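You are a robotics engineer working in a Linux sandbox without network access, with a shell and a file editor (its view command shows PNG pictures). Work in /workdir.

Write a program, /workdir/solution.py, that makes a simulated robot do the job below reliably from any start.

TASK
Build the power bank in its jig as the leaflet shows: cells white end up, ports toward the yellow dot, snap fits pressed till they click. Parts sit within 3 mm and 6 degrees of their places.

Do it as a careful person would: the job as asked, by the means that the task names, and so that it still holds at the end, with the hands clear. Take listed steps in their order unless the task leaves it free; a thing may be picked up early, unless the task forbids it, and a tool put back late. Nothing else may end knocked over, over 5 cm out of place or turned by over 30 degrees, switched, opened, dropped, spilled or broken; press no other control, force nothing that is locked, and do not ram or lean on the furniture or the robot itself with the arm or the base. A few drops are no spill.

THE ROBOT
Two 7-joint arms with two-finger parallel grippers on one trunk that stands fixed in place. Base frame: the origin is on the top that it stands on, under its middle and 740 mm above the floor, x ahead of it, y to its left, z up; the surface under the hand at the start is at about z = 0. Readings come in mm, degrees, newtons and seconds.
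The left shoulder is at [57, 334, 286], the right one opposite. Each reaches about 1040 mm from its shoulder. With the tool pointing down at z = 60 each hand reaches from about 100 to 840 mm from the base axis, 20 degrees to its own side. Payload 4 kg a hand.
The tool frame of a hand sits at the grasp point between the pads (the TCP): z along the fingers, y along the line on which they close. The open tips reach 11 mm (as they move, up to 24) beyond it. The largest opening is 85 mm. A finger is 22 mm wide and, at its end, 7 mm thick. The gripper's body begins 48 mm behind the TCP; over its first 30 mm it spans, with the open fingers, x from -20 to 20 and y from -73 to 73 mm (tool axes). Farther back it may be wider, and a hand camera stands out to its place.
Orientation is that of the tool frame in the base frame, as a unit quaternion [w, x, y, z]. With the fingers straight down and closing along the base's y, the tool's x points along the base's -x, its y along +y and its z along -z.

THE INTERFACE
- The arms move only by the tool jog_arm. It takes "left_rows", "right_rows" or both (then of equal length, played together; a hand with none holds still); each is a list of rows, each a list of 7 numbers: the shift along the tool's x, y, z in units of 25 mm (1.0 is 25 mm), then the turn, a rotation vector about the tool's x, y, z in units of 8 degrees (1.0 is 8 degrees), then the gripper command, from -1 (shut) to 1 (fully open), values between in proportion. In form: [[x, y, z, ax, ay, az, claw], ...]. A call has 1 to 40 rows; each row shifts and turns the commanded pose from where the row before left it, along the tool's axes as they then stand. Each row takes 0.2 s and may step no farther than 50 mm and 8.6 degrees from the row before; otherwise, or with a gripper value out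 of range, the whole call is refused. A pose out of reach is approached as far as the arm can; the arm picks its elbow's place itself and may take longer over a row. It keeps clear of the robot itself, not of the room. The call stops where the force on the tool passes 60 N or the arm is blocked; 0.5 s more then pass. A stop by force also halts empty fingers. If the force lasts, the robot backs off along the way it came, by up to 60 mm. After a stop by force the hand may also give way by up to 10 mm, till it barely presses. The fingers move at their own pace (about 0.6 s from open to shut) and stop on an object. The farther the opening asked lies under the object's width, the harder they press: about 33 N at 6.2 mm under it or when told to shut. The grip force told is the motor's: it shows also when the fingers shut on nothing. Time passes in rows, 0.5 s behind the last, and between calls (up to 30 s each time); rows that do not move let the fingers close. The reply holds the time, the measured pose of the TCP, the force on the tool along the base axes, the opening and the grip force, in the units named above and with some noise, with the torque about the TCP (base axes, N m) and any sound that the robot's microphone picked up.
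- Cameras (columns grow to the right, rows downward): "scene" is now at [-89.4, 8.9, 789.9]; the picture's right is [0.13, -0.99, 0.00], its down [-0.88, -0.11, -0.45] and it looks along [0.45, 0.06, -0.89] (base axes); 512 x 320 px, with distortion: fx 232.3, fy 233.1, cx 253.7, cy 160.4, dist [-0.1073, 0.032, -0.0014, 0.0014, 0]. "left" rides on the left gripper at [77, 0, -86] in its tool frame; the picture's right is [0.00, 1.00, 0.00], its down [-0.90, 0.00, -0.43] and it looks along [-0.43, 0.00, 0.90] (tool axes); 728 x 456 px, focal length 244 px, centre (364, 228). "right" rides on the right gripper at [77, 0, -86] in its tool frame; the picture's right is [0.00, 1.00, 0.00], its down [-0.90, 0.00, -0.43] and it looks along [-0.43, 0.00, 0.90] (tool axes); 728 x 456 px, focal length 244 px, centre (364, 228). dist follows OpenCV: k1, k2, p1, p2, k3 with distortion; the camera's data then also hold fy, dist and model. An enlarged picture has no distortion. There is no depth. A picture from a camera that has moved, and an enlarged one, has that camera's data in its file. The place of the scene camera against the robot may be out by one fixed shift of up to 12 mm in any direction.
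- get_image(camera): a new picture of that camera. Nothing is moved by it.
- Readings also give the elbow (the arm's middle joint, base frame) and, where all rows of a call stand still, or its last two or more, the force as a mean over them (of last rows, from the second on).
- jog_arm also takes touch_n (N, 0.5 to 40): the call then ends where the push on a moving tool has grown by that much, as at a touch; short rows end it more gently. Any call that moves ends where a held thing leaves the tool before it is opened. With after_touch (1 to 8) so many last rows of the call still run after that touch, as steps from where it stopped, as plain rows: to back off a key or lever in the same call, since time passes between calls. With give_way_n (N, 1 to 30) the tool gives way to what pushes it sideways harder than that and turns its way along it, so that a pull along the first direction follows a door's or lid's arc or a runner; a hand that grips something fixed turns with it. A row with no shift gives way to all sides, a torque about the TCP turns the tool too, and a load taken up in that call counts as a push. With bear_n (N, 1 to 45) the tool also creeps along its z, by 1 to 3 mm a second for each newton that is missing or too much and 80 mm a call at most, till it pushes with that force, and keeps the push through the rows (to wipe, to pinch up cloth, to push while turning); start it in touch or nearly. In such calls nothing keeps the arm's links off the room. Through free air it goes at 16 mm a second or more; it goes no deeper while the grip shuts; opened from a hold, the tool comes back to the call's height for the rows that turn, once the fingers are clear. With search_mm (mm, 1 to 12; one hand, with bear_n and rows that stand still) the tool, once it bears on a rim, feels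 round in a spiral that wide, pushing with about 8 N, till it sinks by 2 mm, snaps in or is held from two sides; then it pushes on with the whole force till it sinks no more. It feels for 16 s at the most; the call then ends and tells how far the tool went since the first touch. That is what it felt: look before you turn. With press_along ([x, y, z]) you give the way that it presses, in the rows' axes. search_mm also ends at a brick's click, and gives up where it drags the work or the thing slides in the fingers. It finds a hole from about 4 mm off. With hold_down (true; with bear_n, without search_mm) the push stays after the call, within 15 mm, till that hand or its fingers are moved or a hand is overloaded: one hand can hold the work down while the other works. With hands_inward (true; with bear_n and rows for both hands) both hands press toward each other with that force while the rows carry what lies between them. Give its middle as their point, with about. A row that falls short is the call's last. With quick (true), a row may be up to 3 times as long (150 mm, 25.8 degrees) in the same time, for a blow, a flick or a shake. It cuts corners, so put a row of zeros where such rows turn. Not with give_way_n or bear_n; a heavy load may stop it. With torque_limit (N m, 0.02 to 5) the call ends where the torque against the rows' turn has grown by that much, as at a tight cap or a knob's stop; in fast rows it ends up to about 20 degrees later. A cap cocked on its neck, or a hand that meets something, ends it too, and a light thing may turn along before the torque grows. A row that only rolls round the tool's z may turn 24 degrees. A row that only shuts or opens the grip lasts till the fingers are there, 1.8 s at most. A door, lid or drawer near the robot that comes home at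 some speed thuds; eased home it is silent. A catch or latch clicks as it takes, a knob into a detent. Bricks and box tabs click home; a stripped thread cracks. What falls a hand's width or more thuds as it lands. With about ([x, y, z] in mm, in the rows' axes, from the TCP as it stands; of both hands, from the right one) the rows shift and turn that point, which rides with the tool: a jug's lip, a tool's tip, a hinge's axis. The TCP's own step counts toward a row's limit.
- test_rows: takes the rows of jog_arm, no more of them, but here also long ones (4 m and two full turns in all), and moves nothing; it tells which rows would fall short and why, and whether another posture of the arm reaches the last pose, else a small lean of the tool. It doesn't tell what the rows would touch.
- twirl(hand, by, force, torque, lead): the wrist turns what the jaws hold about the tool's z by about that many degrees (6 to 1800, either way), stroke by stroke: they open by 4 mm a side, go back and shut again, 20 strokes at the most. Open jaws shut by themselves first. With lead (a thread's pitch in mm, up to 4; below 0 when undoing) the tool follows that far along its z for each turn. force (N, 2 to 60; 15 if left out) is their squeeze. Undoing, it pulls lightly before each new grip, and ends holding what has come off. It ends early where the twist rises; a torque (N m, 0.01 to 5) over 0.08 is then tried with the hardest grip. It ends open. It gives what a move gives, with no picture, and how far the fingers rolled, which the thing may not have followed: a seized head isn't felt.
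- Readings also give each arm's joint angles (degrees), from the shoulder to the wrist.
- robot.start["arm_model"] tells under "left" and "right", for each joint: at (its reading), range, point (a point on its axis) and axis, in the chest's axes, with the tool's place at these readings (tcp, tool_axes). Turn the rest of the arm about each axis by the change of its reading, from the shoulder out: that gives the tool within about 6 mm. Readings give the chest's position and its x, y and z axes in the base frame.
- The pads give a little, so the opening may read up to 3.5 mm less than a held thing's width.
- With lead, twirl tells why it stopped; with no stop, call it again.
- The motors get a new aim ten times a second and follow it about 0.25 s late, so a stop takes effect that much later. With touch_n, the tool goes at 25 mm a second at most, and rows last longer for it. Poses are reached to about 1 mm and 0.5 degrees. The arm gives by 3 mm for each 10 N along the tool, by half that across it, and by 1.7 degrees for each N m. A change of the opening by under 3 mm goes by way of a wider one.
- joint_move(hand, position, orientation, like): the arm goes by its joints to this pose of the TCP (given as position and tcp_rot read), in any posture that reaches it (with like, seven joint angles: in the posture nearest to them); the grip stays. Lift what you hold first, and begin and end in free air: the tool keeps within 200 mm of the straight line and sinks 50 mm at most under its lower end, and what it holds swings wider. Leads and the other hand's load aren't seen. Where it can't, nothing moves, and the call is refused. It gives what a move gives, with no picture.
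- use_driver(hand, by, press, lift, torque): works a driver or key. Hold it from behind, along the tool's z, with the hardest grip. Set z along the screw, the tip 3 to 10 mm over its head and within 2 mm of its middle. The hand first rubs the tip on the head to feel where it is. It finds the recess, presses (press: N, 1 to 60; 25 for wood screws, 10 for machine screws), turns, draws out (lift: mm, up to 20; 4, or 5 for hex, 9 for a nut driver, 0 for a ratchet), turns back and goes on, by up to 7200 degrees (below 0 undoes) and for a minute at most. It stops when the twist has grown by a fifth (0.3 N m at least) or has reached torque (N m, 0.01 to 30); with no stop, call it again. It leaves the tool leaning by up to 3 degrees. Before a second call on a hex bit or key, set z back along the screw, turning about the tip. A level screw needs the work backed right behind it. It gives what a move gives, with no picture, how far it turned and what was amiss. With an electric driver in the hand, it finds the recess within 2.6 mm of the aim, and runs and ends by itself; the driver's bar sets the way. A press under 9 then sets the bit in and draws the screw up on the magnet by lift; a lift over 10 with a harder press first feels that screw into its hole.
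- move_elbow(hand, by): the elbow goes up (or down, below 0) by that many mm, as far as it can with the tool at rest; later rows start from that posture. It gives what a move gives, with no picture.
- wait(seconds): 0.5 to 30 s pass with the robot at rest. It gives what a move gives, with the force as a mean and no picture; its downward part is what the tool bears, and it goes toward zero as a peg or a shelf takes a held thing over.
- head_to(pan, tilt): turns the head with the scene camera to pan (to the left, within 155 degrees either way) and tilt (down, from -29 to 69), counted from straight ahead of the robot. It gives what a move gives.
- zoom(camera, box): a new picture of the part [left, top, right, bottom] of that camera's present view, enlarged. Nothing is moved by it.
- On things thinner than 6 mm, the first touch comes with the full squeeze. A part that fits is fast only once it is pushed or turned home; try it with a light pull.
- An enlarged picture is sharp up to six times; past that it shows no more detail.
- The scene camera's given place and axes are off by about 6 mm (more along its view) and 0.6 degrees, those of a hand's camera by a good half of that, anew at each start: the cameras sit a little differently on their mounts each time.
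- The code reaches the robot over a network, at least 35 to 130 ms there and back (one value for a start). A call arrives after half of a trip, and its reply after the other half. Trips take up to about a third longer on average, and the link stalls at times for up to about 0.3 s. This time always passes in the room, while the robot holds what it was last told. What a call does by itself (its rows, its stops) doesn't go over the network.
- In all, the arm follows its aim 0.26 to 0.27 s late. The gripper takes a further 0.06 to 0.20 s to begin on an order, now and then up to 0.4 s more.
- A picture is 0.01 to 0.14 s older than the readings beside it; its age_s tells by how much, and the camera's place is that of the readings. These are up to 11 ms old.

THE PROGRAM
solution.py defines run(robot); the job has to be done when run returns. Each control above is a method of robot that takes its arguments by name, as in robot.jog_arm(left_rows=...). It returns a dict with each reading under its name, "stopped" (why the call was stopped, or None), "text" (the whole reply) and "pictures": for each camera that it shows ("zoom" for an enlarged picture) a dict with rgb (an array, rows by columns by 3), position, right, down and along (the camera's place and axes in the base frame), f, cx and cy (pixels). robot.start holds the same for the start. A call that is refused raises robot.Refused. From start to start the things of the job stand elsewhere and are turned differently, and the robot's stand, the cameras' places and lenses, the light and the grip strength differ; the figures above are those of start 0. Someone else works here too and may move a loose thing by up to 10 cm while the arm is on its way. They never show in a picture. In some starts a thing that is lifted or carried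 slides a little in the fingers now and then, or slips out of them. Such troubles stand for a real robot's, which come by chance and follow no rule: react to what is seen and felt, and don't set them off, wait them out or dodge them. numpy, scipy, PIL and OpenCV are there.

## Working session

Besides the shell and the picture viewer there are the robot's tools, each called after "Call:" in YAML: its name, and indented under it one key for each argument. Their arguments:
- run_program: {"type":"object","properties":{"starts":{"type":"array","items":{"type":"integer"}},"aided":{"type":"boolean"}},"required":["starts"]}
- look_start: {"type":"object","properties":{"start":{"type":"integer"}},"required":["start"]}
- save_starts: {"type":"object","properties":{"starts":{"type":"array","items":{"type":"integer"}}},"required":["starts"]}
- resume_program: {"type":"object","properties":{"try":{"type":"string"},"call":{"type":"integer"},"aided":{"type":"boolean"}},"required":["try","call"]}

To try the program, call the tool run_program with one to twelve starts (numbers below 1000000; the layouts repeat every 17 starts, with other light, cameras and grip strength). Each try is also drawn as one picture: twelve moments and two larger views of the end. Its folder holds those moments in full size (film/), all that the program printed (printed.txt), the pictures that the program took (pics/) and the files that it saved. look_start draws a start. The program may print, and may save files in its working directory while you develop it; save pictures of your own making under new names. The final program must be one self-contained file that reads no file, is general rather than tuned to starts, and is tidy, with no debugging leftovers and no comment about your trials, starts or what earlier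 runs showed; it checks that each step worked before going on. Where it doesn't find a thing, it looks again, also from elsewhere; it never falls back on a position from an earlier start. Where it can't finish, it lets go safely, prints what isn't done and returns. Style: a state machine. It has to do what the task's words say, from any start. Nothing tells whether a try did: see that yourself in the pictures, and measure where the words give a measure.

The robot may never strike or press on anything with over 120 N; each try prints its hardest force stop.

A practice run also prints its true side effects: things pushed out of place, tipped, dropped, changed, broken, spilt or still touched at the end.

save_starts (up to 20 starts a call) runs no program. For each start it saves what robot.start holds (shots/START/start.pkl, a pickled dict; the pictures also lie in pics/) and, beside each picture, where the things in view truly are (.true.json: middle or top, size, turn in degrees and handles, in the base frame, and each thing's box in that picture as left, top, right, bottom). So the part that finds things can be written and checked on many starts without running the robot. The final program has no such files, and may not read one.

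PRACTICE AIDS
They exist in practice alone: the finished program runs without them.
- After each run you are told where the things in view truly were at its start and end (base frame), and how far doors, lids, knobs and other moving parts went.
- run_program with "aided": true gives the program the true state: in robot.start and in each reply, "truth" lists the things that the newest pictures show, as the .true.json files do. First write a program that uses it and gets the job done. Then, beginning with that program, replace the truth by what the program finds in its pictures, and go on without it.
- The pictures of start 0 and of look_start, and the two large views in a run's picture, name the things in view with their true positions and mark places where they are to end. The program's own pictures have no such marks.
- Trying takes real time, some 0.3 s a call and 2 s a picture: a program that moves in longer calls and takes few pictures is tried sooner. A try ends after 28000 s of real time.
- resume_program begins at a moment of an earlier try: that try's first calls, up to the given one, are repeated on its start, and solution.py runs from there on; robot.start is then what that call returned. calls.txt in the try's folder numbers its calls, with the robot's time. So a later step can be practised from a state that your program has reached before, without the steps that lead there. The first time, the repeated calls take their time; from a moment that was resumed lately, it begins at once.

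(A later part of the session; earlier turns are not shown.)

```bash
cd /workdir; ls; ls dev src; wc -l src/*.py; ps aux | grep python | head; cat /tmp/base_fallen.txt | tail -70
```

```text
__pycache__
all.py
dev
pics
runs
shots
solution.py
src
start0
dev:
a.py
bias.py
build.sh
cal0.pkl
cal1.pkl
cal1.py
cal10.pkl
cal11.pkl
cal13.pkl
cal14.pkl
cal15.pkl
cal16.pkl
cal2.pkl
cal3.pkl
cal4.pkl
cal5.pkl
cal6.pkl
cal7.pkl
cal8.pkl
cal9.pkl
close_black_cell_holder.pkl
close_bottom_cap.pkl
close_button.pkl
close_charge_board.pkl
close_dust_stopper.pkl
close_red_cell_holder.pkl
close_sleeve.pkl
close_top_cap.pkl
close_torch_lens.pkl
close_torch_reflector.pkl
collect.py
data.py
dims.py
drop.py
dry.py
dv.py
e1.py
e2.py
e3.py
e4.py
e5.py
e6.py
e7.py
ed.py
ex1.py
exp.py
exp1.py
exp2.py
fix.py
fix0.py
found0.pkl
found1.pkl
found10.pkl
found11.pkl
found13.pkl
found14.pkl
found15.pkl
found16.pkl
found2.pkl
found3.pkl
found4.pkl
found5.pkl
found6.pkl
found7.pkl
found8.pkl
found9.pkl
h.py
kin.py
lay.pkl
layouts.py
lg.sh
lib0.py
lib1.py
log.py
m.py
mech.py
mk.py
mont.py
p.py
plan.py
plans.py
pst.py
px.pkl
px.py
r.py
sim.py
src_v1
src_v2
src_v3
src_v4
src_v5
src_v6
src_v7
t.py
tr.py
u.py
v.py
x.py
x0.py
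x1.py

src:
a_head.py
b_view.py
c_models.py
d_fit.py
e_find.py
f_bench.py
g_arm.py
h_plan.py
i_build.py
   102 src/a_head.py
   143 src/b_view.py
   309 src/c_models.py
   150 src/d_fit.py
   350 src/e_find.py
   220 src/f_bench.py
   289 src/g_arm.py
   308 src/h_plan.py
   552 src/i_build.py
  2423 total
agent     2714  0.0  0.0   7696  3276 ?        S    13:20   0:00 timeout 1500 python3 dry.py moved range(0,150)
agent     2717  0.0  0.0   7696  3252 ?        S    13:20   0:00 timeout 1500 python3 dry.py fallen range(0,60)
agent     2771  0.0  0.0   4320  2664 ?        S    13:25   0:00 grep python
0 ok black cell holder [246.  27.  12.] yaw 179 tilt 180 t=99 cpu=4 ex 2 det 1 ho 1 se 0 tr 0 
1 ok cell [256.  77.   9.] yaw -148 tilt 90 t=168 cpu=13 ex 6 det 5 ho 0 se 0 tr 0 
2 ok dust stopper [257.  22.   8.] yaw -179 tilt 90 t=102 cpu=7 ex 3 det 2 ho 0 se 0 tr 0 
3 ok dust stopper [285.  85.   8.] yaw -142 tilt 90 t=100 cpu=7 ex 4 det 2 ho 0 se 0 tr 0 
4 ok dust stopper [ 333. -149.    5.] yaw 153 tilt 90 t=181 cpu=35 ex 7 det 6 ho 0 se 0 tr 0 
5 ok cell [ 389. -118.    9.] yaw -23 tilt 90 t=109 cpu=6 ex 3 det 2 ho 0 se 0 tr 0 
6 ok charge board [ 423. -303.    6.] yaw 91 tilt 0 t=32 cpu=1 ex 1 det 0 ho 0 se 0 tr 0 
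7 ok torch lens [ 322. -300.    8.] yaw -43 tilt 90 t=94 cpu=5 ex 3 det 2 ho 0 se 0 tr 0 ['hand-mat']
8 FAIL dust stopper [ 330. -113.    7.] yaw 43 tilt 180 t=218 cpu=48 ex 8 det 7 ho 0 se 0 tr 0 
9 ok top cap [179. 193.   5.] yaw 136 tilt 0 t=36 cpu=1 ex 1 det 0 ho 0 se 0 tr 0 
10 ok torch reflector [ 272. -187.    7.] yaw -132 tilt 90 t=91 cpu=7 ex 3 det 2 ho 0 se 0 tr 0 ['hand-mat']
11 ok dust stopper [ 282. -334.    8.] yaw 122 tilt 90 t=96 cpu=6 ex 3 det 2 ho 0 se 0 tr 0 
12 ok button [190.  27.   6.] yaw 175 tilt 90 t=102 cpu=6 ex 3 det 2 ho 0 se 0 tr 0 ['hand-mat']
13 ok dust stopper [165. 117.   7.] yaw 45 tilt 180 t=135 cpu=11 ex 4 det 3 ho 0 se 0 tr 0 ['arms']
14 ok button [ 353. -247.    6.] yaw -28 tilt 90 t=97 cpu=7 ex 3 det 2 ho 0 se 0 tr 0 ['hand-mat']
15 ok cell [284.  -2.   9.] yaw -51 tilt 90 t=111 cpu=6 ex 3 det 2 ho 0 se 0 tr 0 
16 ok bottom cap [242. 283.   7.] yaw -143 tilt 180 t=123 cpu=10 ex 3 det 2 ho 1 se 0 tr 0 
17 ok cell [281. -98.   9.] yaw -68 tilt 90 t=159 cpu=9 ex 5 det 4 ho 0 se 0 tr 0 
18 ok torch reflector [433.  -6.   7.] yaw -24 tilt 90 t=96 cpu=7 ex 3 det 2 ho 0 se 0 tr 0 ['hand-mat']
19 ok dust stopper [228. 102.   8.] yaw 158 tilt 90 t=109 cpu=12 ex 3 det 2 ho 0 se 0 tr 0 ['pole']
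20 ok torch lens [431.  25.   8.] yaw 75 tilt 90 t=139 cpu=11 ex 4 det 3 ho 0 se 0 tr 0 ['hand-mat']
21 ok dust stopper [333. -40.   5.] yaw -156 tilt 90 t=75 cpu=4 ex 2 det 1 ho 0 se 0 tr 0 ['pole']
22 ok cell [276. -86.   9.] yaw 103 tilt 90 t=76 cpu=3 ex 2 det 1 ho 0 se 0 tr 0 
23 ok bottom cap [232. -43.   7.] yaw -120 tilt 159 t=95 cpu=4 ex 2 det 1 ho 1 se 0 tr 0 
24 ok torch lens [ 323. -294.    8.] yaw 73 tilt 90 t=94 cpu=5 ex 3 det 2 ho 0 se 0 tr 0 ['hand-mat']
25 ok torch reflector [281. -49.   6.] yaw 74 tilt 180 t=110 cpu=7 ex 3 det 2 ho 0 se 0 tr 0 ['hand-mat']
26 FAIL top cap [313. 250.   5.] yaw -82 tilt 180 t=184 cpu=11 ex 1 det 0 ho 0 se 21 tr 0 
27 ok torch lens [ 305. -222.    8.] yaw 2 tilt 90 t=88 cpu=6 ex 3 det 2 ho 0 se 0 tr 0 ['hand-mat']
```

```bash
cd /workdir; cat src/h_plan.py
```

```text
# ------------------------------------------------------------------ planning grasps and ways

TRAVEL_HEIGHT = 104.0      # an empty hand travels above the tallest loose part
LONGEST_SLIDE = 22.0       # room is left for a load to slide so far in the fingers
LOAD_LIFT = shift(z=TRAVEL_HEIGHT + LONGEST_SLIDE + 8)
STANDOFF = 120.0           # how far a hand stays back before and after a hand-over
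TURNING_LEAN = 50.0        # the lean at which a fallen part is taken, to be stood up by a quarter turn


@dataclass(eq=False)
class Grasp:
    thing: Thing
    tool: np.ndarray           # where the tool is when the fingers shut
    width: float
    stance: np.ndarray         # how the thing is to lie if it is put down again
    cost: float
    plain: bool = False        # whether it holds the thing as it must be held to be built in
    rough: bool = False        # whether the thing may turn or shift as the fingers shut
    arm: Arm = None
    opening: float = 0.0
    detours: int = 0           # how often the thing must be put down before it can be built in

    @property
    def held(self):
        return inv(self.tool) @ self.thing.pose

    @property
    def hover(self):
        """The pose from which the thing is examined and the fingers go in."""
        tips = apply(self.tool, [0, 0, finger_reach(self.width)])
        return self.tool @ shift(z=-40 - max(self.thing.top - tips[2], 5))


def leaning_tool(base, lean, width):
    """The tool leaning over base's x axis, the lowest corner of its tips (upright: their middle) at the origin."""
    return base @ turn("y", 180 + lean) @ shift(11 * np.sign(lean), 0, -finger_reach(width))


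def quarter_turns(T):
    """By how many quarter turns a pose is off upright."""
    return round(np.degrees(np.arccos(np.clip(T[2, 2], -1, 1))) / 90)


def lie_of(thing):
    """A frame in a thing's middle with x along the thing and y level."""
    along = thing.kind.lengthwise(thing.pose)
    return flat(*thing.middle, heading(along)) @ turn("y", -np.degrees(np.arcsin(along[2])))


def grasp_frames(thing, jig):
    """Yields frames for the finger tips, with y the line of closing, and whether that line is askew to the thing."""
    kind = thing.kind
    base = thing.pose @ shift(kind.grip[0], 0, kind.grip[1])
    if not thing.upright:
        heights = apply(inv(lie_of(thing)), thing.corners)[:, 2]
        base = lie_of(thing) @ shift(z=max(heights.min() + (1.2 if thing.level > 1 else 0.7), heights.max() - 34))
    boxy = bool(kind.symmetry or quarter_turns(thing.pose) == 1)
    yaws = [0, 180] if kind.long else list(np.arange(0, 360, 30 if boxy else 22.5))
    if not kind.long and thing.distance_to(jig) < 50:      # beside the stack there may be room only along it
        yaws += [heading((inv(base) @ jig.pose)[:3, 0]) + yaw for yaw in (90, 270)]
    for yaw in yaws:
        yield base @ turn("z", yaw), boxy and 0.5 < yaw % 90 < 89.5


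def turning_grasp(thing, frame, width):
    """The grasp by which a thing can be put down with the frame's x axis pointing up."""
    corners = apply(inv(frame), thing.corners)
    touched = corners[abs(corners[:, 1]) > width / 2 - 0.3]
    sin, cos = np.sin(np.radians(TURNING_LEAN)), np.cos(np.radians(TURNING_LEAN))
    shallow, deep = ((touched[:, 0] + (touched[:, 2] * cos - depth) / sin).max() for depth in (4.5, 24))
    clear_of_mat = corners[:, 0].min() + 22 * cos + 0.7
    tool = leaning_tool(frame @ shift(max(min(shallow, clear_of_mat), deep)), TURNING_LEAN, width)
    return Grasp(thing, tool, width, pose(axes=(turn("y", -90) @ inv(frame) @ thing.pose)[:3, :3]), 0.0)


def possible_grasps(thing, jig):
    """All ways to hold a thing, whichever arm does it and whatever stands around it."""
    kind = thing.kind
    stance = pose(axes=(inv(lie_of(thing)) @ thing.pose)[:3, :3]) if quarter_turns(thing.pose) else UPRIGHT
    rolled = kind.long and stance is not UPRIGHT      # it is held by one end, to leave the other to the other hand
    offsets = ((-30, 30, -48, 48) if rolled else (0, -11, 11) if kind is BOARD
               else (0, -30, 30, -48, 48) if kind.long else (0, -7, 7))
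    for frame, askew in grasp_frames(thing, jig):
        width = kind.grip[2] if kind.long and thing.upright else np.ptp(apply(inv(frame), thing.corners)[:, 1])
        if width > 40 or askew and not kind.small:
            continue
        plain = thing.upright and not askew and abs(width - kind.grip[2]) < 1
        low = frame @ shift(z=1.5 - kind.grip[1]) if thing.upright and kind.small else frame
        flank = thing.top - frame[2, 3] - 4.5 * (kind in (BOTTOM_CAP, RED_HOLDER))      # their pegs give no hold
        for offset, higher in product(offsets, (0, min(flank - 4.5, 14)) if flank > 6.5 else (0,)):
            effort = 30 * abs(offset) / max(offsets) + 110 * higher / flank + 60 * askew
            yield Grasp(thing, leaning_tool(frame @ shift(offset, 0, higher), 0, width), width, stance, effort,
                        plain, askew or rolled)
            for lean in (15, -15, 30, -30, 45):
                corner = offset + 4 * np.sign(lean)
                depth = thing.top - low[2, 3] - higher - corner * np.tan(np.radians(lean))
                if corner * lean > 0 and (kind.long or depth > 3.4) or kind.long and not rolled:
                    yield Grasp(thing, leaning_tool(low @ shift(corner, 0, higher), lean, width), width, stance,
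                                effort + 20 + abs(lean), plain, askew or rolled)
        if not thing.upright and not kind.long and not askew:
            grasp = turning_grasp(thing, frame, width)
            if quarter_turns(grasp.stance) < quarter_turns(thing.pose):
                yield grasp


def room_for(tool, boxes, obstacles):
    """How far boxes that ride with the tool stay from the obstacles."""
    return distance_to_boxes(apply(inv(tool), obstacles), boxes)


def off_the_mat(tool, opening):
    """Whether the hand behind the fingers stays well over the mat."""
    return apply(tool, box_corners(hand_boxes(opening)[10:]))[:, 2].min() > 10


def nearby(points, place, reach):
    return points[np.linalg.norm(points[:, :2] - place[:2], axis=1) < reach]


class Planner:
    def __init__(self, bench, arms):
        self.bench, self.arms = bench, arms

    def other(self, arm):
        return self.arms[arm is self.arms[0]]

    def station(self, arm):
        """Where an arm waits while the other works: as far out to its side as the walls let it."""
        for angle in np.radians(np.arange(50, -30, -5)):
            place = arm.shoulder[:2] + 400 * np.array([np.cos(angle), arm.sign * np.sin(angle)])
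            if self.bench.has_floor(place) and not len(nearby(self.bench.walls, place, 130)):
                break
        return tool_down(*place, 340, 90 * arm.sign)

    def hidden_share(self, thing, tool):
        """The share of a thing that the camera does not see from a pose of the tool."""
        return thing.hidden_share(apply(tool, CAMERA_MOUNT[:3, 3]), self.bench.others(thing))

    def seat_for(self, arm, kind, held, width):
        """The pose in its place that this arm best gives a held part, or None."""
        built = np.concatenate([thing.surface for thing in [self.bench.jig] + self.bench.built])
        found = []
        for seat in self.bench.seats(kind, held):
            tool = seat @ inv(held)
            if (arm.reaches(tool, shift(z=kind.entry + 20) @ tool)
                    and room_for(shift(z=2.5) @ tool, hand_boxes(width), built) > 1.5):
                found.append((arm.strain(tool), seat))
        return min(found, key=itemgetter(0), default=(0, None))[1]

    # Grasps

    def grasps(self, things, favour=lambda grasp: 0.0, others=None):
        """Yields the grasps of these things that are in reach and clear of the others, the best first."""
        queue, order = [], count()
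        for thing in things:
            for grasp, arm in product(possible_grasps(thing, self.bench.jig), self.arms):
                if arm.reaches(grasp.tool, LOAD_LIFT @ grasp.tool):
                    grasp = replace(grasp, arm=arm, detours=0 if grasp.plain else 1 + quarter_turns(grasp.stance))
                    grasp.cost += arm.strain(grasp.tool) + 60 * (1 - thing.score) + 200 * grasp.detours - favour(grasp)
                    heappush(queue, (grasp.cost, next(order), grasp))
        obstacles = {thing: nearby(self.bench.obstacles(thing, others), thing.middle, 420) for thing in things}
        while queue:
            _, _, grasp = heappop(queue)
            if grasp.opening:
                yield grasp
            elif self._check(grasp, obstacles[grasp.thing]):
                heappush(queue, (grasp.cost, next(order), grasp))

    def _check(self, grasp, obstacles):
        """Whether a grasp is clear.  Sets its opening, and adds to its cost if it is tight, blind or a detour.

        A thing that seems to leave no room for the fingers is still worth a closer look.
        """
        thing, arm, rooms = grasp.thing, grasp.arm, []
        for opening in (grasp.width + 12, grasp.width + 6):
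            boxes = np.r_[hand_boxes(opening), [(-11, 11, -opening / 2, opening / 2, -48, finger_reach(opening))]]
            room = room_for(grasp.tool, boxes, obstacles)
            rooms.append((min(room, 7) - 2.5 * (opening < grasp.width + 10), room, opening))
        merit, room, grasp.opening = max(rooms)
        hand = hand_boxes(grasp.opening)
        if (room < 1 and thing.examined or room_for(grasp.hover, hand, obstacles) < 6
                or room_for(blend(grasp.tool, grasp.hover, 0.4), hand[10:], obstacles) < 2
                or not off_the_mat(grasp.tool, grasp.opening) or room_for(grasp.tool, hand, thing.surface) < 2):
            return False
        grasp.cost += 12 * (7 - merit) + 1000 * (room < 1) + 150 * self.hidden_share(thing, grasp.hover)
        if grasp.plain:
            seat = self.seat_for(arm, thing.kind, grasp.held, grasp.width)
            grasp.detours = int(seat is None)
            grasp.cost += 200 if seat is None else 0.5 * arm.strain(seat @ inv(grasp.held))
        return True

    def lookout(self, grasp):
        """A clear pose beside a grasp's hover from which to see its thing first, or None."""
        hand, obstacles = hand_boxes(grasp.opening), self.bench.obstacles()
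        tools = [grasp.hover @ shift(x, y, z) for z in (-50, -10) for x, y in ((0, 45), (0, -45), (35, 0), (-35, 0))]
        tools.append(grasp.hover @ shift(z=-50))
        tools.sort(key=lambda tool: round(3 * self.hidden_share(grasp.thing, tool)))
        return next((tool for tool in tools if grasp.arm.reaches(tool, grasp.hover, grasp.tool)
                     and all(room_for(blend(tool, grasp.hover, t), hand, obstacles) > 6 for t in (0, 0.5))), None)

    def hemmed_in(self):
        """The parts near the jig that could not be taken straight to their places once the stack is tall."""
        bench = self.bench
        for thing in bench.likely_parts():
            if thing.kind in LATE_PARTS and thing.distance_to(bench.finished) < 80:
                now, later = (next(self.grasps([thing], others=bench.others() + extra), None)
                              for extra in ([], [bench.finished]))
                if now and now.cost < 1000 and (later is None or later.cost > max(now.cost + 5, 200)):
                    yield thing

    def crowding(self, thing):
        """The loose parts that stand in the way of what would else be the best grasp of a thing."""
        fixed = [other for other in self.bench.others() if other in self.bench.built or other.kind not in LEAFLET_STEPS]
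        grasp = next(self.grasps([thing], others=fixed), None)
        return self.bench.loose_parts(grasp.tool, hand_boxes(grasp.opening), thing) if grasp else []

    # Putting down and handing over

    def resting_places(self, grasp, held):
        """Yields poses on the free mat for a held thing, first the handiest from which it takes fewer detours."""
        arm, kind = grasp.arm, grasp.thing.kind
        obstacles, rest = self.bench.obstacles(), resting(kind, grasp.stance)
        radius = np.linalg.norm(apply(rest, kind.corners)[:, :2], axis=1).max()
        spots = np.array([spot for spot in np.mgrid[190:640:25, -700:700:25].reshape(2, -1).T if self.bench.holds(spot)])
        free = np.minimum(cKDTree(obstacles[obstacles[:, 2] < 130, :2]).query(spots)[0],
                          cKDTree(self.bench.finished.surface[:, :2]).query(spots)[0] - 65) - radius
        options = []
        for spot, room in zip(spots[free > 18], free[free > 18]):
            away = np.linalg.norm(spot - grasp.thing.middle[:2])
            for yaw in range(0, 360, 30) if away > 40 else ():
                T = flat(*spot, 0, yaw) @ rest
                tool = T @ inv(held)
                if arm.reaches(tool, LOAD_LIFT @ tool):
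                    options.append((arm.strain(tool) + arm.strain(tool_down(*spot, 0, 90 * arm.sign))
                                    + 0.1 * away - 0.6 * min(room, 50), T, tool))
        clear = (T for _, T, tool in sorted(options, key=itemgetter(0))
                 if room_for(tool, hand_boxes(grasp.width + 12), obstacles) > 12)
        second_best = []
        for T in islice(clear, 60):
            grasps = self.grasps([Thing(kind, T, examined=True)], lambda new: -100 * new.detours * (new.arm is not arm))
            cost = next((new.cost for new in islice(grasps, 3) if self.lookout(new) is not None), np.inf)
            if cost < 200 * max(grasp.detours, 1) - 90:
                yield T
            else:
                second_best.append((cost, T))
        yield from (T for _, T in sorted(second_best, key=itemgetter(0)))

    def meetings(self, giver, taker, kind, held):
        """Poses in the air at which the other hand can take a rolled-over part the right way up, with its grasps."""
        free_end = -30 * np.sign(inv(held)[0, 3])
        options = []
        for yaw, x, spin in product((0, 180), (330, 400, 470), range(0, 360, 30)):
            taken = inv(leaning_tool(flat(free_end, 0, -1.5, yaw), 0, kind.size[1]))
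            across = (held[2, :3] - taken[2, :3]) * (0, 1, 1)
            facing = pose(axes=Rotation.align_vectors([0, -giver.sign, 0], across)[0].as_matrix())
            T = shift(x, 0.6 * self.bench.plate[1, 3], 290) @ turn("y", spin) @ facing @ shift(*-kind.middle)
            tools = (giver, T @ inv(held)), (taker, T @ inv(taken))
            if all(arm.reaches(tool @ shift(z=-STANDOFF), tool) and tool[2, 2] < 0.1 and abs(tool[2, 1]) < 0.8
                   for arm, tool in tools):
                options.append((sum(arm.strain(tool) for arm, tool in tools), T, taken))
        return [option[1:] for option in sorted(options, key=itemgetter(0))]

    # Ways

    def route(self, arm, goal, load=None, then=(), other_at=None):
        """The lowest way to goal that keeps the hand and its load clear, or None.

        It leads over the things on the mat, and past the walls, the leaflet and the other hand.
        A load is carried low, so that it has not far to fall.
        """
        boxes, other = hand_boxes(max(arm.opening, arm.width)), self.other(arm)
        other_hand = apply(other.aim if other_at is None else other_at, box_points(hand_boxes(other.width) + (-20, 20) * 3))
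        if not arm.reaches(goal, *then) or room_for(goal, boxes, np.r_[self.bench.obstacles(), other_hand]) < 3:
            return None
        boxes = boxes if load is None else np.r_[boxes, bounding_box(load)]
        points, skyline = box_points(boxes), self.bench.skyline()
        tall = np.r_[self.bench.walls, self.bench.leaflet.surface, other_hand]
        at_ends = min(room_for(T, boxes, tall) for T in (arm.aim, goal))
        best, most_room = None, min(6, at_ends / 2)
        for level in (-np.inf, 130, 200, 270):
            start, end = (shift(z=max(level - T[2, 3], 0)) @ T for T in (arm.aim, goal))
            ends = [arm.joints if level < arm.aim[2, 3] else arm.posture(start), arm.posture(end)]
            ways = []
            for pull in (0, 70, 150, -70) if ends[0] is not None and ends[1] is not None else ():
                poses = self._lifted([start, *arm.course(*ends, pull)[1:-1], end], points, skyline,
                                     load is not None and level < 0)
                height = max(T[2, 3] for T in poses)
                if height < max(start[2, 3], end[2, 3], 300) + 50:
                    rooms = np.array([room_for(T, boxes, tall) for T in poses])
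                    ways.append((height + 0.4 * abs(pull) + 20 * (rooms < 16).sum(), rooms.min(), poses))
            for _, room, poses in sorted(ways, key=itemgetter(0)):
                first = arm.joints if poses[0][2, 3] < arm.aim[2, 3] + 20 else arm.posture(poses[0])
                if room >= most_room and arm.reaches(*poses[1:], goal) and arm.legs(poses, first):
                    best, most_room = Way(poses, goal, then), room + 1
                    if room > min(16, at_ends - 1):
                        return best
        return best

    def _lifted(self, poses, points, skyline, low):
        """The poses, each as high as it must be for points on the tool to pass."""
        world = np.array([apply(T, points) for T in poses])
        floor = [[self.bench.headroom(T[:3, 3]) if low else TRAVEL_HEIGHT] for T in poses]
        lifts = (np.maximum(skyline(world), floor) - world[..., 2]).max(1)
        places = np.array([T[:3, 3] for T in poses])
        ramps = [end[2] - 1.5 * np.linalg.norm(places[:, :2] - end[:2], axis=1) for end in places[[0, -1]]]
        heights = np.maximum(places[:, 2] + lifts, np.maximum(*ramps) if low else places[:, 2])
        heights = ndimage.maximum_filter1d(heights, 5 if low else 3, mode="nearest")
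        return [shift(z=z - T[2, 3]) @ T for T, z in zip(poses, heights)]
```

```bash
cd /workdir; cat src/i_build.py | head -480
```

```text
# ------------------------------------------------------------------ the job

class State(Enum):
    """Each state is run by the Builder's method of that name, which returns the next state."""
    SURVEY = "survey"
    CHOOSE = "choose"
    SEARCH = "search"
    EXAMINE = "examine"
    TAKE = "take"
    CARRY = "carry"
    DETOUR = "detour"
    HAND_OVER = "hand_over"
    INSERT = "insert"
    PRESS = "press"
    REFASTEN = "refasten"
    INSPECT = "inspect"
    ADVANCE = "advance"
    WITHDRAW = "withdraw"
    DONE = "done"


class Builder:
    STATES_PER_STEP, JAMS_PER_STEP = 120, 12
    NUDGES = ((0, 0), (0, 0), (0.8, 0), (0, 0), (-0.8, 0), (0, 0.7), (0, 0), (0, -0.7))

    def __init__(self, robot):
        self.start, self.sounds = robot.start, []
        readings = dict(robot.start)
        self.arms = [Arm(robot, side, readings, self.sounds) for side in ("left", "right")]
        self.steps = [kind for kind in LEAFLET_STEPS for _ in kind.places]
        self.bench = self.planner = None
        self.arm = None            # the arm that works
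        self.grasp = None
        self.measured = None       # the thing that the arm has just examined
        self.held = None           # the pose in the tool's frame of what the arm holds
        self.seat = None           # the pose in its place that it is carried to
        self.lookouts = []         # the places from which a missing part is yet to be looked for
        self.search_shifts = cycle(np.array([(0, 0), (-40, 80), (40, -80)]))
        self.visited = []          # the poses gone to in this step to examine things
        self.budget = self.STATES_PER_STEP
        self.jams = 0              # how often the step's part would not go in
        self.on_rim = False        # whether it was felt to rest on the rim of its place
        self.setbacks = 0          # how often a move has failed with what is held
        self.doubts = []

    @property
    def kind(self):
        return self.steps[0]

    @property
    def leeway(self):
        """How much higher than planned a part's seat is taken to be when it stops short again and again."""
        return 0.25 * max(self.jams - 3, 0)

    def run(self):
        state = State.SURVEY
        while state is not State.DONE:
            self.budget -= 1
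            if (self.budget < 0 or self.jams > self.JAMS_PER_STEP) and state is not State.ADVANCE:
                state = State.WITHDRAW
            try:
                state = getattr(self, state.value)()
            except Trouble as trouble:
                print(f"{state.name}: {trouble}")
                state = self.recover(state)
        for doubt in self.doubts:
            print(doubt)
        left = ", ".join(kind.name for kind in self.steps)
        print(f"Not built in: {left}." if left else "The power bank is built.")

    # Getting about

    def route(self, arm, goal, then=()):
        """A way for an arm that leaves room for what it holds to slide."""
        load = None
        if arm is self.arm and self.held is not None:
            kind = self.grasp.thing.kind
            load = apply(self.held, kind.corners)
            load = np.r_[load, load + (0, 0, min(bite(kind, self.held), LONGEST_SLIDE))]
        return self.planner.route(arm, goal, load, then)

    def travel(self, arm, goal, then=()):
        way = self.route(arm, goal, then)
        if way is None:
            raise Trouble(f"the {arm.side} arm has no clear way")
        arm.go(way)

    def could_go(self, arm, goal):
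        """Whether an empty hand has a way to goal once the other is at its station."""
        return self.planner.route(arm, goal, other_at=self.planner.station(self.planner.other(arm))) is not None

    def work_with(self, arm):
        """Sends the other arm to its station, or else up."""
        for other in self.arms:
            station = self.planner.station(other)
            if other is not arm and gap(other.aim, station)[0] > 20:
                self.arm, way = other, self.route(other, station)
                if way:
                    other.go(way)
                elif other.aim[2, 3] < 230:
                    other.lift(240 - other.aim[2, 3])
        self.arm = arm

    def still_holds(self):
        return self.arm.width > max(self.grasp.width - 4.5, 2.5)

    def check_hold(self):
        if not self.still_holds():
            raise Trouble(f"the {self.grasp.thing.kind.name} left the fingers")

    def has_clicked(self):
        """Whether the step's part has been heard to snap in, and nothing to come apart."""
        return self.sounds.count("snap") > self.sounds.count("pop")

    def has_popped(self):
        """Whether a snap fit has been heard to come apart, and not to snap in again."""
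        return "pop" in self.sounds and self.sounds.count("snap") - self.sounds.count("pop") < self.kind.snaps

    # Finding the jig and the parts

    def survey(self):
        jig = self.locate_jig()
        x, y = jig.pose[:2, 3]
        overviews, jig_views = [], {}

        def overlook(arm, aside):
            arm.fly(tool_down(440, y + aside * arm.sign, 364, 90 * arm.sign))
            overviews.append((arm, arm.look(box=np.add([154, 0, 574, 263], [54 * arm.sign, 0] * 2))))
            return arm.aim

        waiting = {arm: overlook(arm, 437) for arm in self.arms}
        for arm, view in overviews:
            arm.mat_hue = view.ground_hue()
        for arm in self.arms:
            overlook(arm, 137)
            jig_views[arm] = []
            for ahead, aside, height, yaw in ((30, 70, 240, 90), (0, 0, 140, 180), (0, -50, 140, 90), (0, 0, 140, 0)):
                arm.fly(tool_down(x + ahead, y + aside * arm.sign, height, yaw * arm.sign))
                jig_views[arm].append(arm.look(jig.corners, 14))
            arm.fly(waiting[arm])
        jig.pose, errors, used, residue = calibrate(jig_views, jig.pose)
        if used < 3 or residue > 0.8:
            raise Trouble("the views of the jig do not agree")
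        for arm, view in overviews:
            arm.mount_error = errors[arm]
            view.remount(arm.mount_error)
        self.bench = Bench(jig, [view for _, view in overviews])
        self.planner = Planner(self.bench, self.arms)
        return State.CHOOSE

    def locate_jig(self):
        unmoved = [arm for arm in self.arms if np.array_equal(arm.reading("position"), self.start[f"{arm.side}_position"])]
        found = [jig for arm in unmoved for jig in [find_jig(arm.view_of(self.start["pictures"][arm.side]))] if jig]
        for yaw, arm in product((90, 180, 20), self.arms):
            if not found:
                arm.fly(tool_down(420, 110 * arm.sign, 370, yaw * arm.sign))
                found = [jig for jig in [find_jig(arm.look(box=[64, 0, 664, 376]))] if jig]
                arm.fly(tool_down(440, 270 * arm.sign, 370, 90 * arm.sign))
        if not found:
            raise Trouble("the jig is not in sight")
        return max(found, key=attrgetter("score"))

    def choose(self):
        """Picks the next thing to take, and goes to look at it unless it has just been examined from there."""
        if not self.steps:
            return State.WITHDRAW
        measured, self.measured = self.measured, None
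        for grasp in (grasp for things in self.next_things() for grasp in islice(self.grasps_of(things, measured), 25)):
            if grasp.thing is measured and grasp.arm is self.arm and max(gap(self.arm.aim, grasp.hover)) < 25:
                self.grasp = grasp
                return State.TAKE
            lookout = self.planner.lookout(grasp)
            if lookout is not None and self.could_go(grasp.arm, lookout):
                self.grasp = grasp
                self.visited.append(grasp.hover)
                self.work_with(grasp.arm)
                self.arm.opening = grasp.opening
                self.travel(self.arm, lookout, (grasp.hover, grasp.tool, shift(z=90) @ grasp.tool))
                return State.EXAMINE
        return State.SEARCH

    def next_things(self):
        """Yields groups of things of which one is to be taken: first what is in the way, then the step's parts."""
        bench = self.bench
        urgent = bench.in_the_way(self.kind)
        if len(bench.built) < 2:
            urgent += self.planner.hemmed_in()
        for things in [[thing] for thing in urgent] + [bench.parts(self.kind)]:
            yield from ([other] for thing in things for other in bench.lying_on(thing))
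            yield things
            yield from ([other] for thing in things for other in self.planner.crowding(thing))

    def grasps_of(self, things, measured):
        """The grasps of these things; one at hand is favoured, one that has come to nothing before is not."""
        def favour(grasp):
            gaps = [gap(T, grasp.hover) for T in [grasp.arm.aim] + self.visited]
            at_hand, *tried = [distance < 15 and angle < 10 for distance, angle in gaps]
            return 25 * (grasp.arm is self.arm) + 110 * (at_hand and grasp.thing is measured) - 70 * sum(tried)

        own = all(thing.kind is self.kind for thing in things)
        for grasp in self.planner.grasps(things, favour):
            grasp.detours = max(grasp.detours, not own)
            yield grasp

    def search(self):
        """Looks for missing parts from one more place."""
        if not self.lookouts:
            self.bench.rejected.clear()
            self.plan_search()
        point, height, yaw = self.lookouts.pop(0)
        options = []
        for arm, turned, back in product(self.arms, range(0, 360, 30), (-70, -10, 50, 120, 200)):
            tool = tool_down(*point[:2], height, turned) @ shift(back)
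            if arm.reaches(tool) and tool[0, 3] > 150:
                cost = arm.strain(tool) + 0.3 * abs(back + 70) + 0.2 * abs(wrap(turned - yaw * arm.sign))
                options.append((cost - 20 * (arm is self.arm), arm, tool))
        for _, arm, tool in sorted(options, key=itemgetter(0))[:30]:
            if self.could_go(arm, tool):
                self.work_with(arm)
                self.travel(arm, tool)
                self.bench.update(arm.look([(*point[:2], 0)], 0.55 * height))
                break
        return State.CHOOSE

    def plan_search(self, *first):
        """Lists points to look at, each with the height and the heading to look from: these, the jig, all the bench."""
        plate = self.bench.plate
        beside_jig = [apply(plate, (0, y, 0)) for y in (45, -45)]
        middle = (0, plate[1, 3]) + next(self.search_shifts)
        all_over = [middle + (x, y) for y in (-130, 130, -390, 390) for x in (190, 460)]
        self.lookouts = ([(point, 200, 90) for point in (*first, *beside_jig)] + [(point, 310, 180) for point in first]
                         + [(point, 290, yaw) for yaw in (20, 180) for point in all_over])

    # Taking a part

    def examine(self):
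        """Measures the chosen thing from two places."""
        arm, bench, sought = self.arm, self.bench, self.grasp.thing
        views = [arm.look(sought.corners, 55)]
        bench.update(views[0])
        faint = sought if sought.kind.glossy and (bare_share(sought, views[0]) or 0) < 0.6 else None
        thing = next((thing for thing in bench.parts(sought.kind) if thing is sought or thing.overlaps(sought)), faint)
        if thing is not None:
            arm.settle(self.grasp.hover, 2.5)
            views.append(arm.look(thing.corners, 25))
            bench.forget(thing)
            thing = measure(thing, views, bench.others(), thing.kind in bench.fallen)
        if thing is None or thing.score < 0.45:
            print(f"The {sought.kind.name} is not where it was seen.")
            bench.reject(sought)
            arm.rise(90, 45)
            bench.update(arm.look([sought.middle], 150))
            return State.CHOOSE
        if thing.kind is self.kind and bench.is_seated(thing) and self.jams < 2 and not self.on_rim:
            return State.INSPECT
        self.take_note(thing, views)
        self.measured = thing
        return State.CHOOSE

    def take_note(self, thing, views):
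        """Puts a measured thing among the loose ones, and measures its close neighbours too."""
        bench = self.bench
        thing.score = max(thing.score, 0.8)
        bench.loose = [other for other in bench.loose if other.kind is not thing.kind or not other.overlaps(thing)]
        bench.loose.append(thing)
        for other in bench.loose:
            if not other.examined and other.distance_to(thing) < 22:
                closer = measure(other, views, bench.others(other))
                other.pose = closer.pose if closer.score > max(other.score - 0.25, 0.55) else other.pose

    def take(self):
        arm, grasp = self.arm, self.grasp
        thing = grasp.thing
        arm.opening = grasp.opening
        arm.follow([grasp.hover], 25)
        arm.settle(grasp.hover @ shift(z=33))
        if arm.feel(grasp.tool, 5, 3) and gap(arm.now, grasp.tool)[0] > 2:
            raise Trouble(f"the fingers met something at the {thing.kind.name}")
        held = grasp.held
        held[[0, 2], 3] = (inv(arm.now) @ thing.pose)[[0, 2], 3]
        arm.set_fingers(0)
        if grasp.rough:
            grasp.width = np.clip(arm.width, 7, grasp.width)
        if not self.still_holds() or arm.width > grasp.width + 2:
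            arm.set_fingers(grasp.opening)
            self.bench.reject(thing)
            self.plan_search(thing.middle)
            raise Trouble(f"the fingers did not shut on the {thing.kind.name}")
        self.held, self.seat, self.lookouts, self.setbacks, self.on_rim = held, None, [], 0, False
        self.bench.loose.remove(thing)
        if not arm.lift(14):
            self.let_go()
            self.bench.loose.append(thing)
            raise Trouble(f"the {thing.kind.name} does not come free")
        return State.CARRY

    def carry(self):
        """Takes the held part over its place, and looks how it sits in the fingers."""
        arm, grasp = self.arm, self.grasp
        kind = grasp.thing.kind
        self.check_hold()
        self.seat = None if grasp.detours else self.planner.seat_for(arm, kind, self.held, grasp.width)
        if self.seat is None:
            return State.HAND_OVER if kind.long and quarter_turns(grasp.stance) else State.DETOUR
        over = shift(z=kind.entry + np.clip(bite(kind, self.held), 12, LONGEST_SLIDE) + 3)
        if kind is CELL:
            over = shift(-42, 0, TRAVEL_HEIGHT + 14 - self.seat[2, 3])      # where the other cells do not hide it
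        tool = over @ self.seat @ inv(self.held)
        way = self.route(arm, tool, (self.seat @ inv(self.held),))
        if way is None or self.setbacks > 3:
            return State.DETOUR
        arm.go(way)
        if not self.look_in_hand():
            return State.DETOUR
        fits = self.planner.seat_for(arm, kind, self.held, grasp.width) is not None
        return State.INSERT if fits else State.DETOUR

    def look_in_hand(self):
        """Measures how the held part sits in the fingers.  Tells whether it looks as it should."""
        arm, kind = self.arm, self.grasp.thing.kind
        view = arm.look(apply(arm.aim @ self.held, kind.corners), 14)
        self.check_hold()
        guesses = [self.held, *squared(kind, self.held)] if kind.long else [self.held]
        fit = max((measure_held(kind, held, view) for held in guesses), key=attrgetter("support"))
        if fit.support > 0.6:
            self.held = fit.pose
        return fit.support > 0.6 or self.jams > 3

    def detour(self):
        """Puts the held part down on the free mat, to take it anew."""
        arm, grasp = self.arm, self.grasp
        kind, self.seat = grasp.thing.kind, None
        grasp.detours, self.jams = max(grasp.detours, 1), self.jams + (not grasp.detours)
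        depth = bite(kind, self.held)
        for place in islice(self.planner.resting_places(grasp, self.held), self.setbacks, self.setbacks + 12):
            tool = place @ inv(self.held)
            way = self.route(arm, shift(z=min(depth, LONGEST_SLIDE) + 6) @ tool, (tool,))
            if way:
                break
        else:
            raise Trouble(f"there is no free spot for the {kind.name}")
        arm.go(way)
        arm.feel(shift(z=-5) @ tool, 2, 1.5)
        self.check_hold()
        self.let_go()
        self.bench.loose.append(Thing(kind, place, 0.8, examined=True))
        arm.follow([arm.aim @ shift(z=-20 - depth)], 10)
        return State.CHOOSE

    def hand_over(self):
        """Lets the other hand take a long part that has rolled over, so that it can be put down the right way up."""
        giver, kind = self.arm, self.grasp.thing.kind
        taker = self.planner.other(giver)
        width = kind.size[1]
        taker.opening = width + 20
        self.travel(taker, self.planner.station(taker))
        for meeting, taken in self.planner.meetings(giver, taker, kind, self.held)[self.setbacks:][:20]:
            way, tool = self.route(giver, meeting @ inv(self.held)), meeting @ inv(taken)
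            if way and self.planner.route(taker, tool @ shift(z=-STANDOFF), other_at=way.goal):
                break
        else:
            return State.DETOUR
        giver.go(way)
        self.look_in_hand()
        tool = giver.now @ self.held @ inv(taken)
        self.travel(taker, tool @ shift(z=-STANDOFF), (tool,))
        taker.settle(tool @ shift(z=-30))
        met = taker.feel(tool, 5)
        taker.set_fingers(taker.opening if met else 0)
        if abs(taker.width - width) > 3.5:
            taker.set_fingers(width + 20)
            taker.follow([taker.aim @ shift(z=-STANDOFF)], 20)
            raise Trouble(f"the {taker.side} hand did not get hold of the {kind.name}")
        self.let_go()
        self.arm, self.held = taker, taken
        self.grasp = replace(self.grasp, arm=taker, width=width, stance=UPRIGHT)
        giver.follow([giver.aim @ shift(z=-STANDOFF)], 20)
        self.travel(giver, self.planner.station(giver))
        return State.CARRY

    def let_go(self):
        self.arm.set_fingers(self.grasp.width + 9)
        self.held = None

    # Building it in

    def insert(self):
        """Lowers the part into its place.  Where it catches on a rim, the hand gives way, or tries again beside it."""
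        arm, kind = self.arm, self.kind
        tool = self.seat @ shift(*self.NUDGES[self.jams % len(self.NUDGES)]) @ inv(self.held)
        entry = shift(z=kind.entry + 3) @ tool
        slid = max(self.held[2, 3] - self.grasp.held[2, 3], 0)
        heard = len(self.sounds)

        def stops_short(by):
            return arm.now[2, 3] - tool[2, 3] > by and self.still_holds() and "snap" not in self.sounds[heard:]

        arm.settle(shift(z=max(arm.aim[2, 3] - entry[2, 3], 0)) @ entry)
        if not arm.feel(entry, 4, 5):
            arm.settle(entry)
            if not arm.feel(shift(z=-4 - slid) @ tool, 3, 1.3):
                self.jams += 3
                raise Trouble(f"the {kind.name} does not meet its seat")
            if stops_short(1.6):
                arm.bear(7, 1.4 + (arm.now[2, 3] - tool[2, 3]) / 14)
        self.check_hold()
        if stops_short(12 if kind is CELL else min(kind.entry - 1.1, 2.4) + self.leeway):      # a cell drops in by itself
            self.jams += 1
            self.grasp.detours = int(self.jams % 3 == 0)
            raise Trouble(f"the {kind.name} stops {arm.now[2, 3] - tool[2, 3]:.1f} mm short of its seat")
        self.let_go()
        tips = apply(arm.aim, box_corners(hand_boxes(arm.opening)))[:, 2].min()
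        arm.rise(self.seat[2, 3] + kind.size[2] + (7 if kind.press else 40) - tips, 20)
        if kind.snaps and self.has_clicked() and kind not in HOUSING:
            return State.ADVANCE
        return State.PRESS if kind.press else State.INSPECT

    def press(self):
        """Feels the part's height with the finger tips and presses it home, harder and harder till it clicks."""
        arm, kind = self.arm, self.kind
        x, height, opening, least = kind.press
        homes = [self.bench.seat(kind) @ tool_down(x, 0, height + finger_reach(opening), yaw) for yaw in (0, 180)]
        home = min(homes, key=lambda home: gap(arm.aim, home)[1])
        arm.set_fingers(opening)
        for force in (least, least + 3, least + 8, least + 16):
            arm.settle(shift(z=6) @ home, 1.3)
            touched = arm.feel(shift(z=-3) @ home, 2, 0.6)
            felt, fast = arm.now[2, 3] - home[2, 3], self.has_clicked()
            self.on_rim = touched and felt > kind.entry - 0.8 + self.leeway and not fast
            if self.on_rim or not touched:
                arm.rise(12)
                return State.INSPECT
            proud = arm.bear(min(force, 12) if fast and felt < 2 else force, lift=7) - home[2, 3]
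            if self.has_popped():
                return State.REFASTEN
            if proud < 2.5 + self.leeway and (self.has_clicked() or not kind.snaps):
                if kind in HOUSING and fast and felt > 0.6:
                    self.bench.excess += min(felt, proud + 0.5)
                return State.ADVANCE
        if self.has_clicked():
            self.doubts.append(f"The {kind.name} has clicked, but stands {proud:.1f} mm too high.")
        elif proud < 1.2 and (self.jams > 2 or kind not in self.bench.fallen):
            self.doubts.append(f"The {kind.name} sits in its place, but no click was heard.")
        else:
            return State.INSPECT
        return State.ADVANCE

    def refasten(self):
        """Gently takes hold of the snap fits built in before, the newest first, till the loose one clicks again."""
        arm, built = self.arm, self.bench.built
        newest = Thing(self.kind, self.bench.seat(self.kind))
        obstacles, heard = np.r_[self.bench.obstacles(), newest.surface], len(self.sounds)
        for thing in [thing for thing in reversed(built) if thing.kind.snaps]:
            x, tips, width = thing.kind.grip
            height = tips + 17 * (thing.kind.size[2] > 20) + finger_reach(width)
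            tool = min((thing.pose @ tool_down(x, 0, height, yaw) for yaw in (0, 180)), key=arm.strain)
            if "snap" not in self.sounds[heard:] and room_for(tool, hand_boxes(width + 4), obstacles) > 1:
                over = shift(z=max(other.top for other in built + [newest]) + 40 - tool[2, 3]) @ tool
                arm.opening = width + 12
                self.travel(arm, over, (tool,))
                if not arm.feel(tool, 3):
                    arm.set_fingers(width - 1.5)
                    arm.rest()
                    arm.set_fingers(width + 12)
                arm.follow([over], 20)
        if "snap" not in self.sounds[heard:]:
            self.sounds.remove("pop")
            self.doubts.append(f"A snap fit came apart while the {self.kind.name} was built in.")
        return State.PRESS if self.kind.press else State.ADVANCE

    def inspect(self):
        """Looks whether the step's part sits in its place.  If it lies otherwise, it is taken up again."""
        arm, bench, kind = self.arm, self.bench, self.kind
        seated = Thing(kind, bench.seat(kind))
        if kind is CELL and shows_seated(seated, arm.look(seated.corners, 10), bench.built):
            return State.ADVANCE
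        arm.opening = kind.grip[2] + 14
        hover = min((seated.pose @ tool_down(0, 0, kind.size[2] + 70, yaw) for yaw in (0, 180)), key=arm.strain)
```

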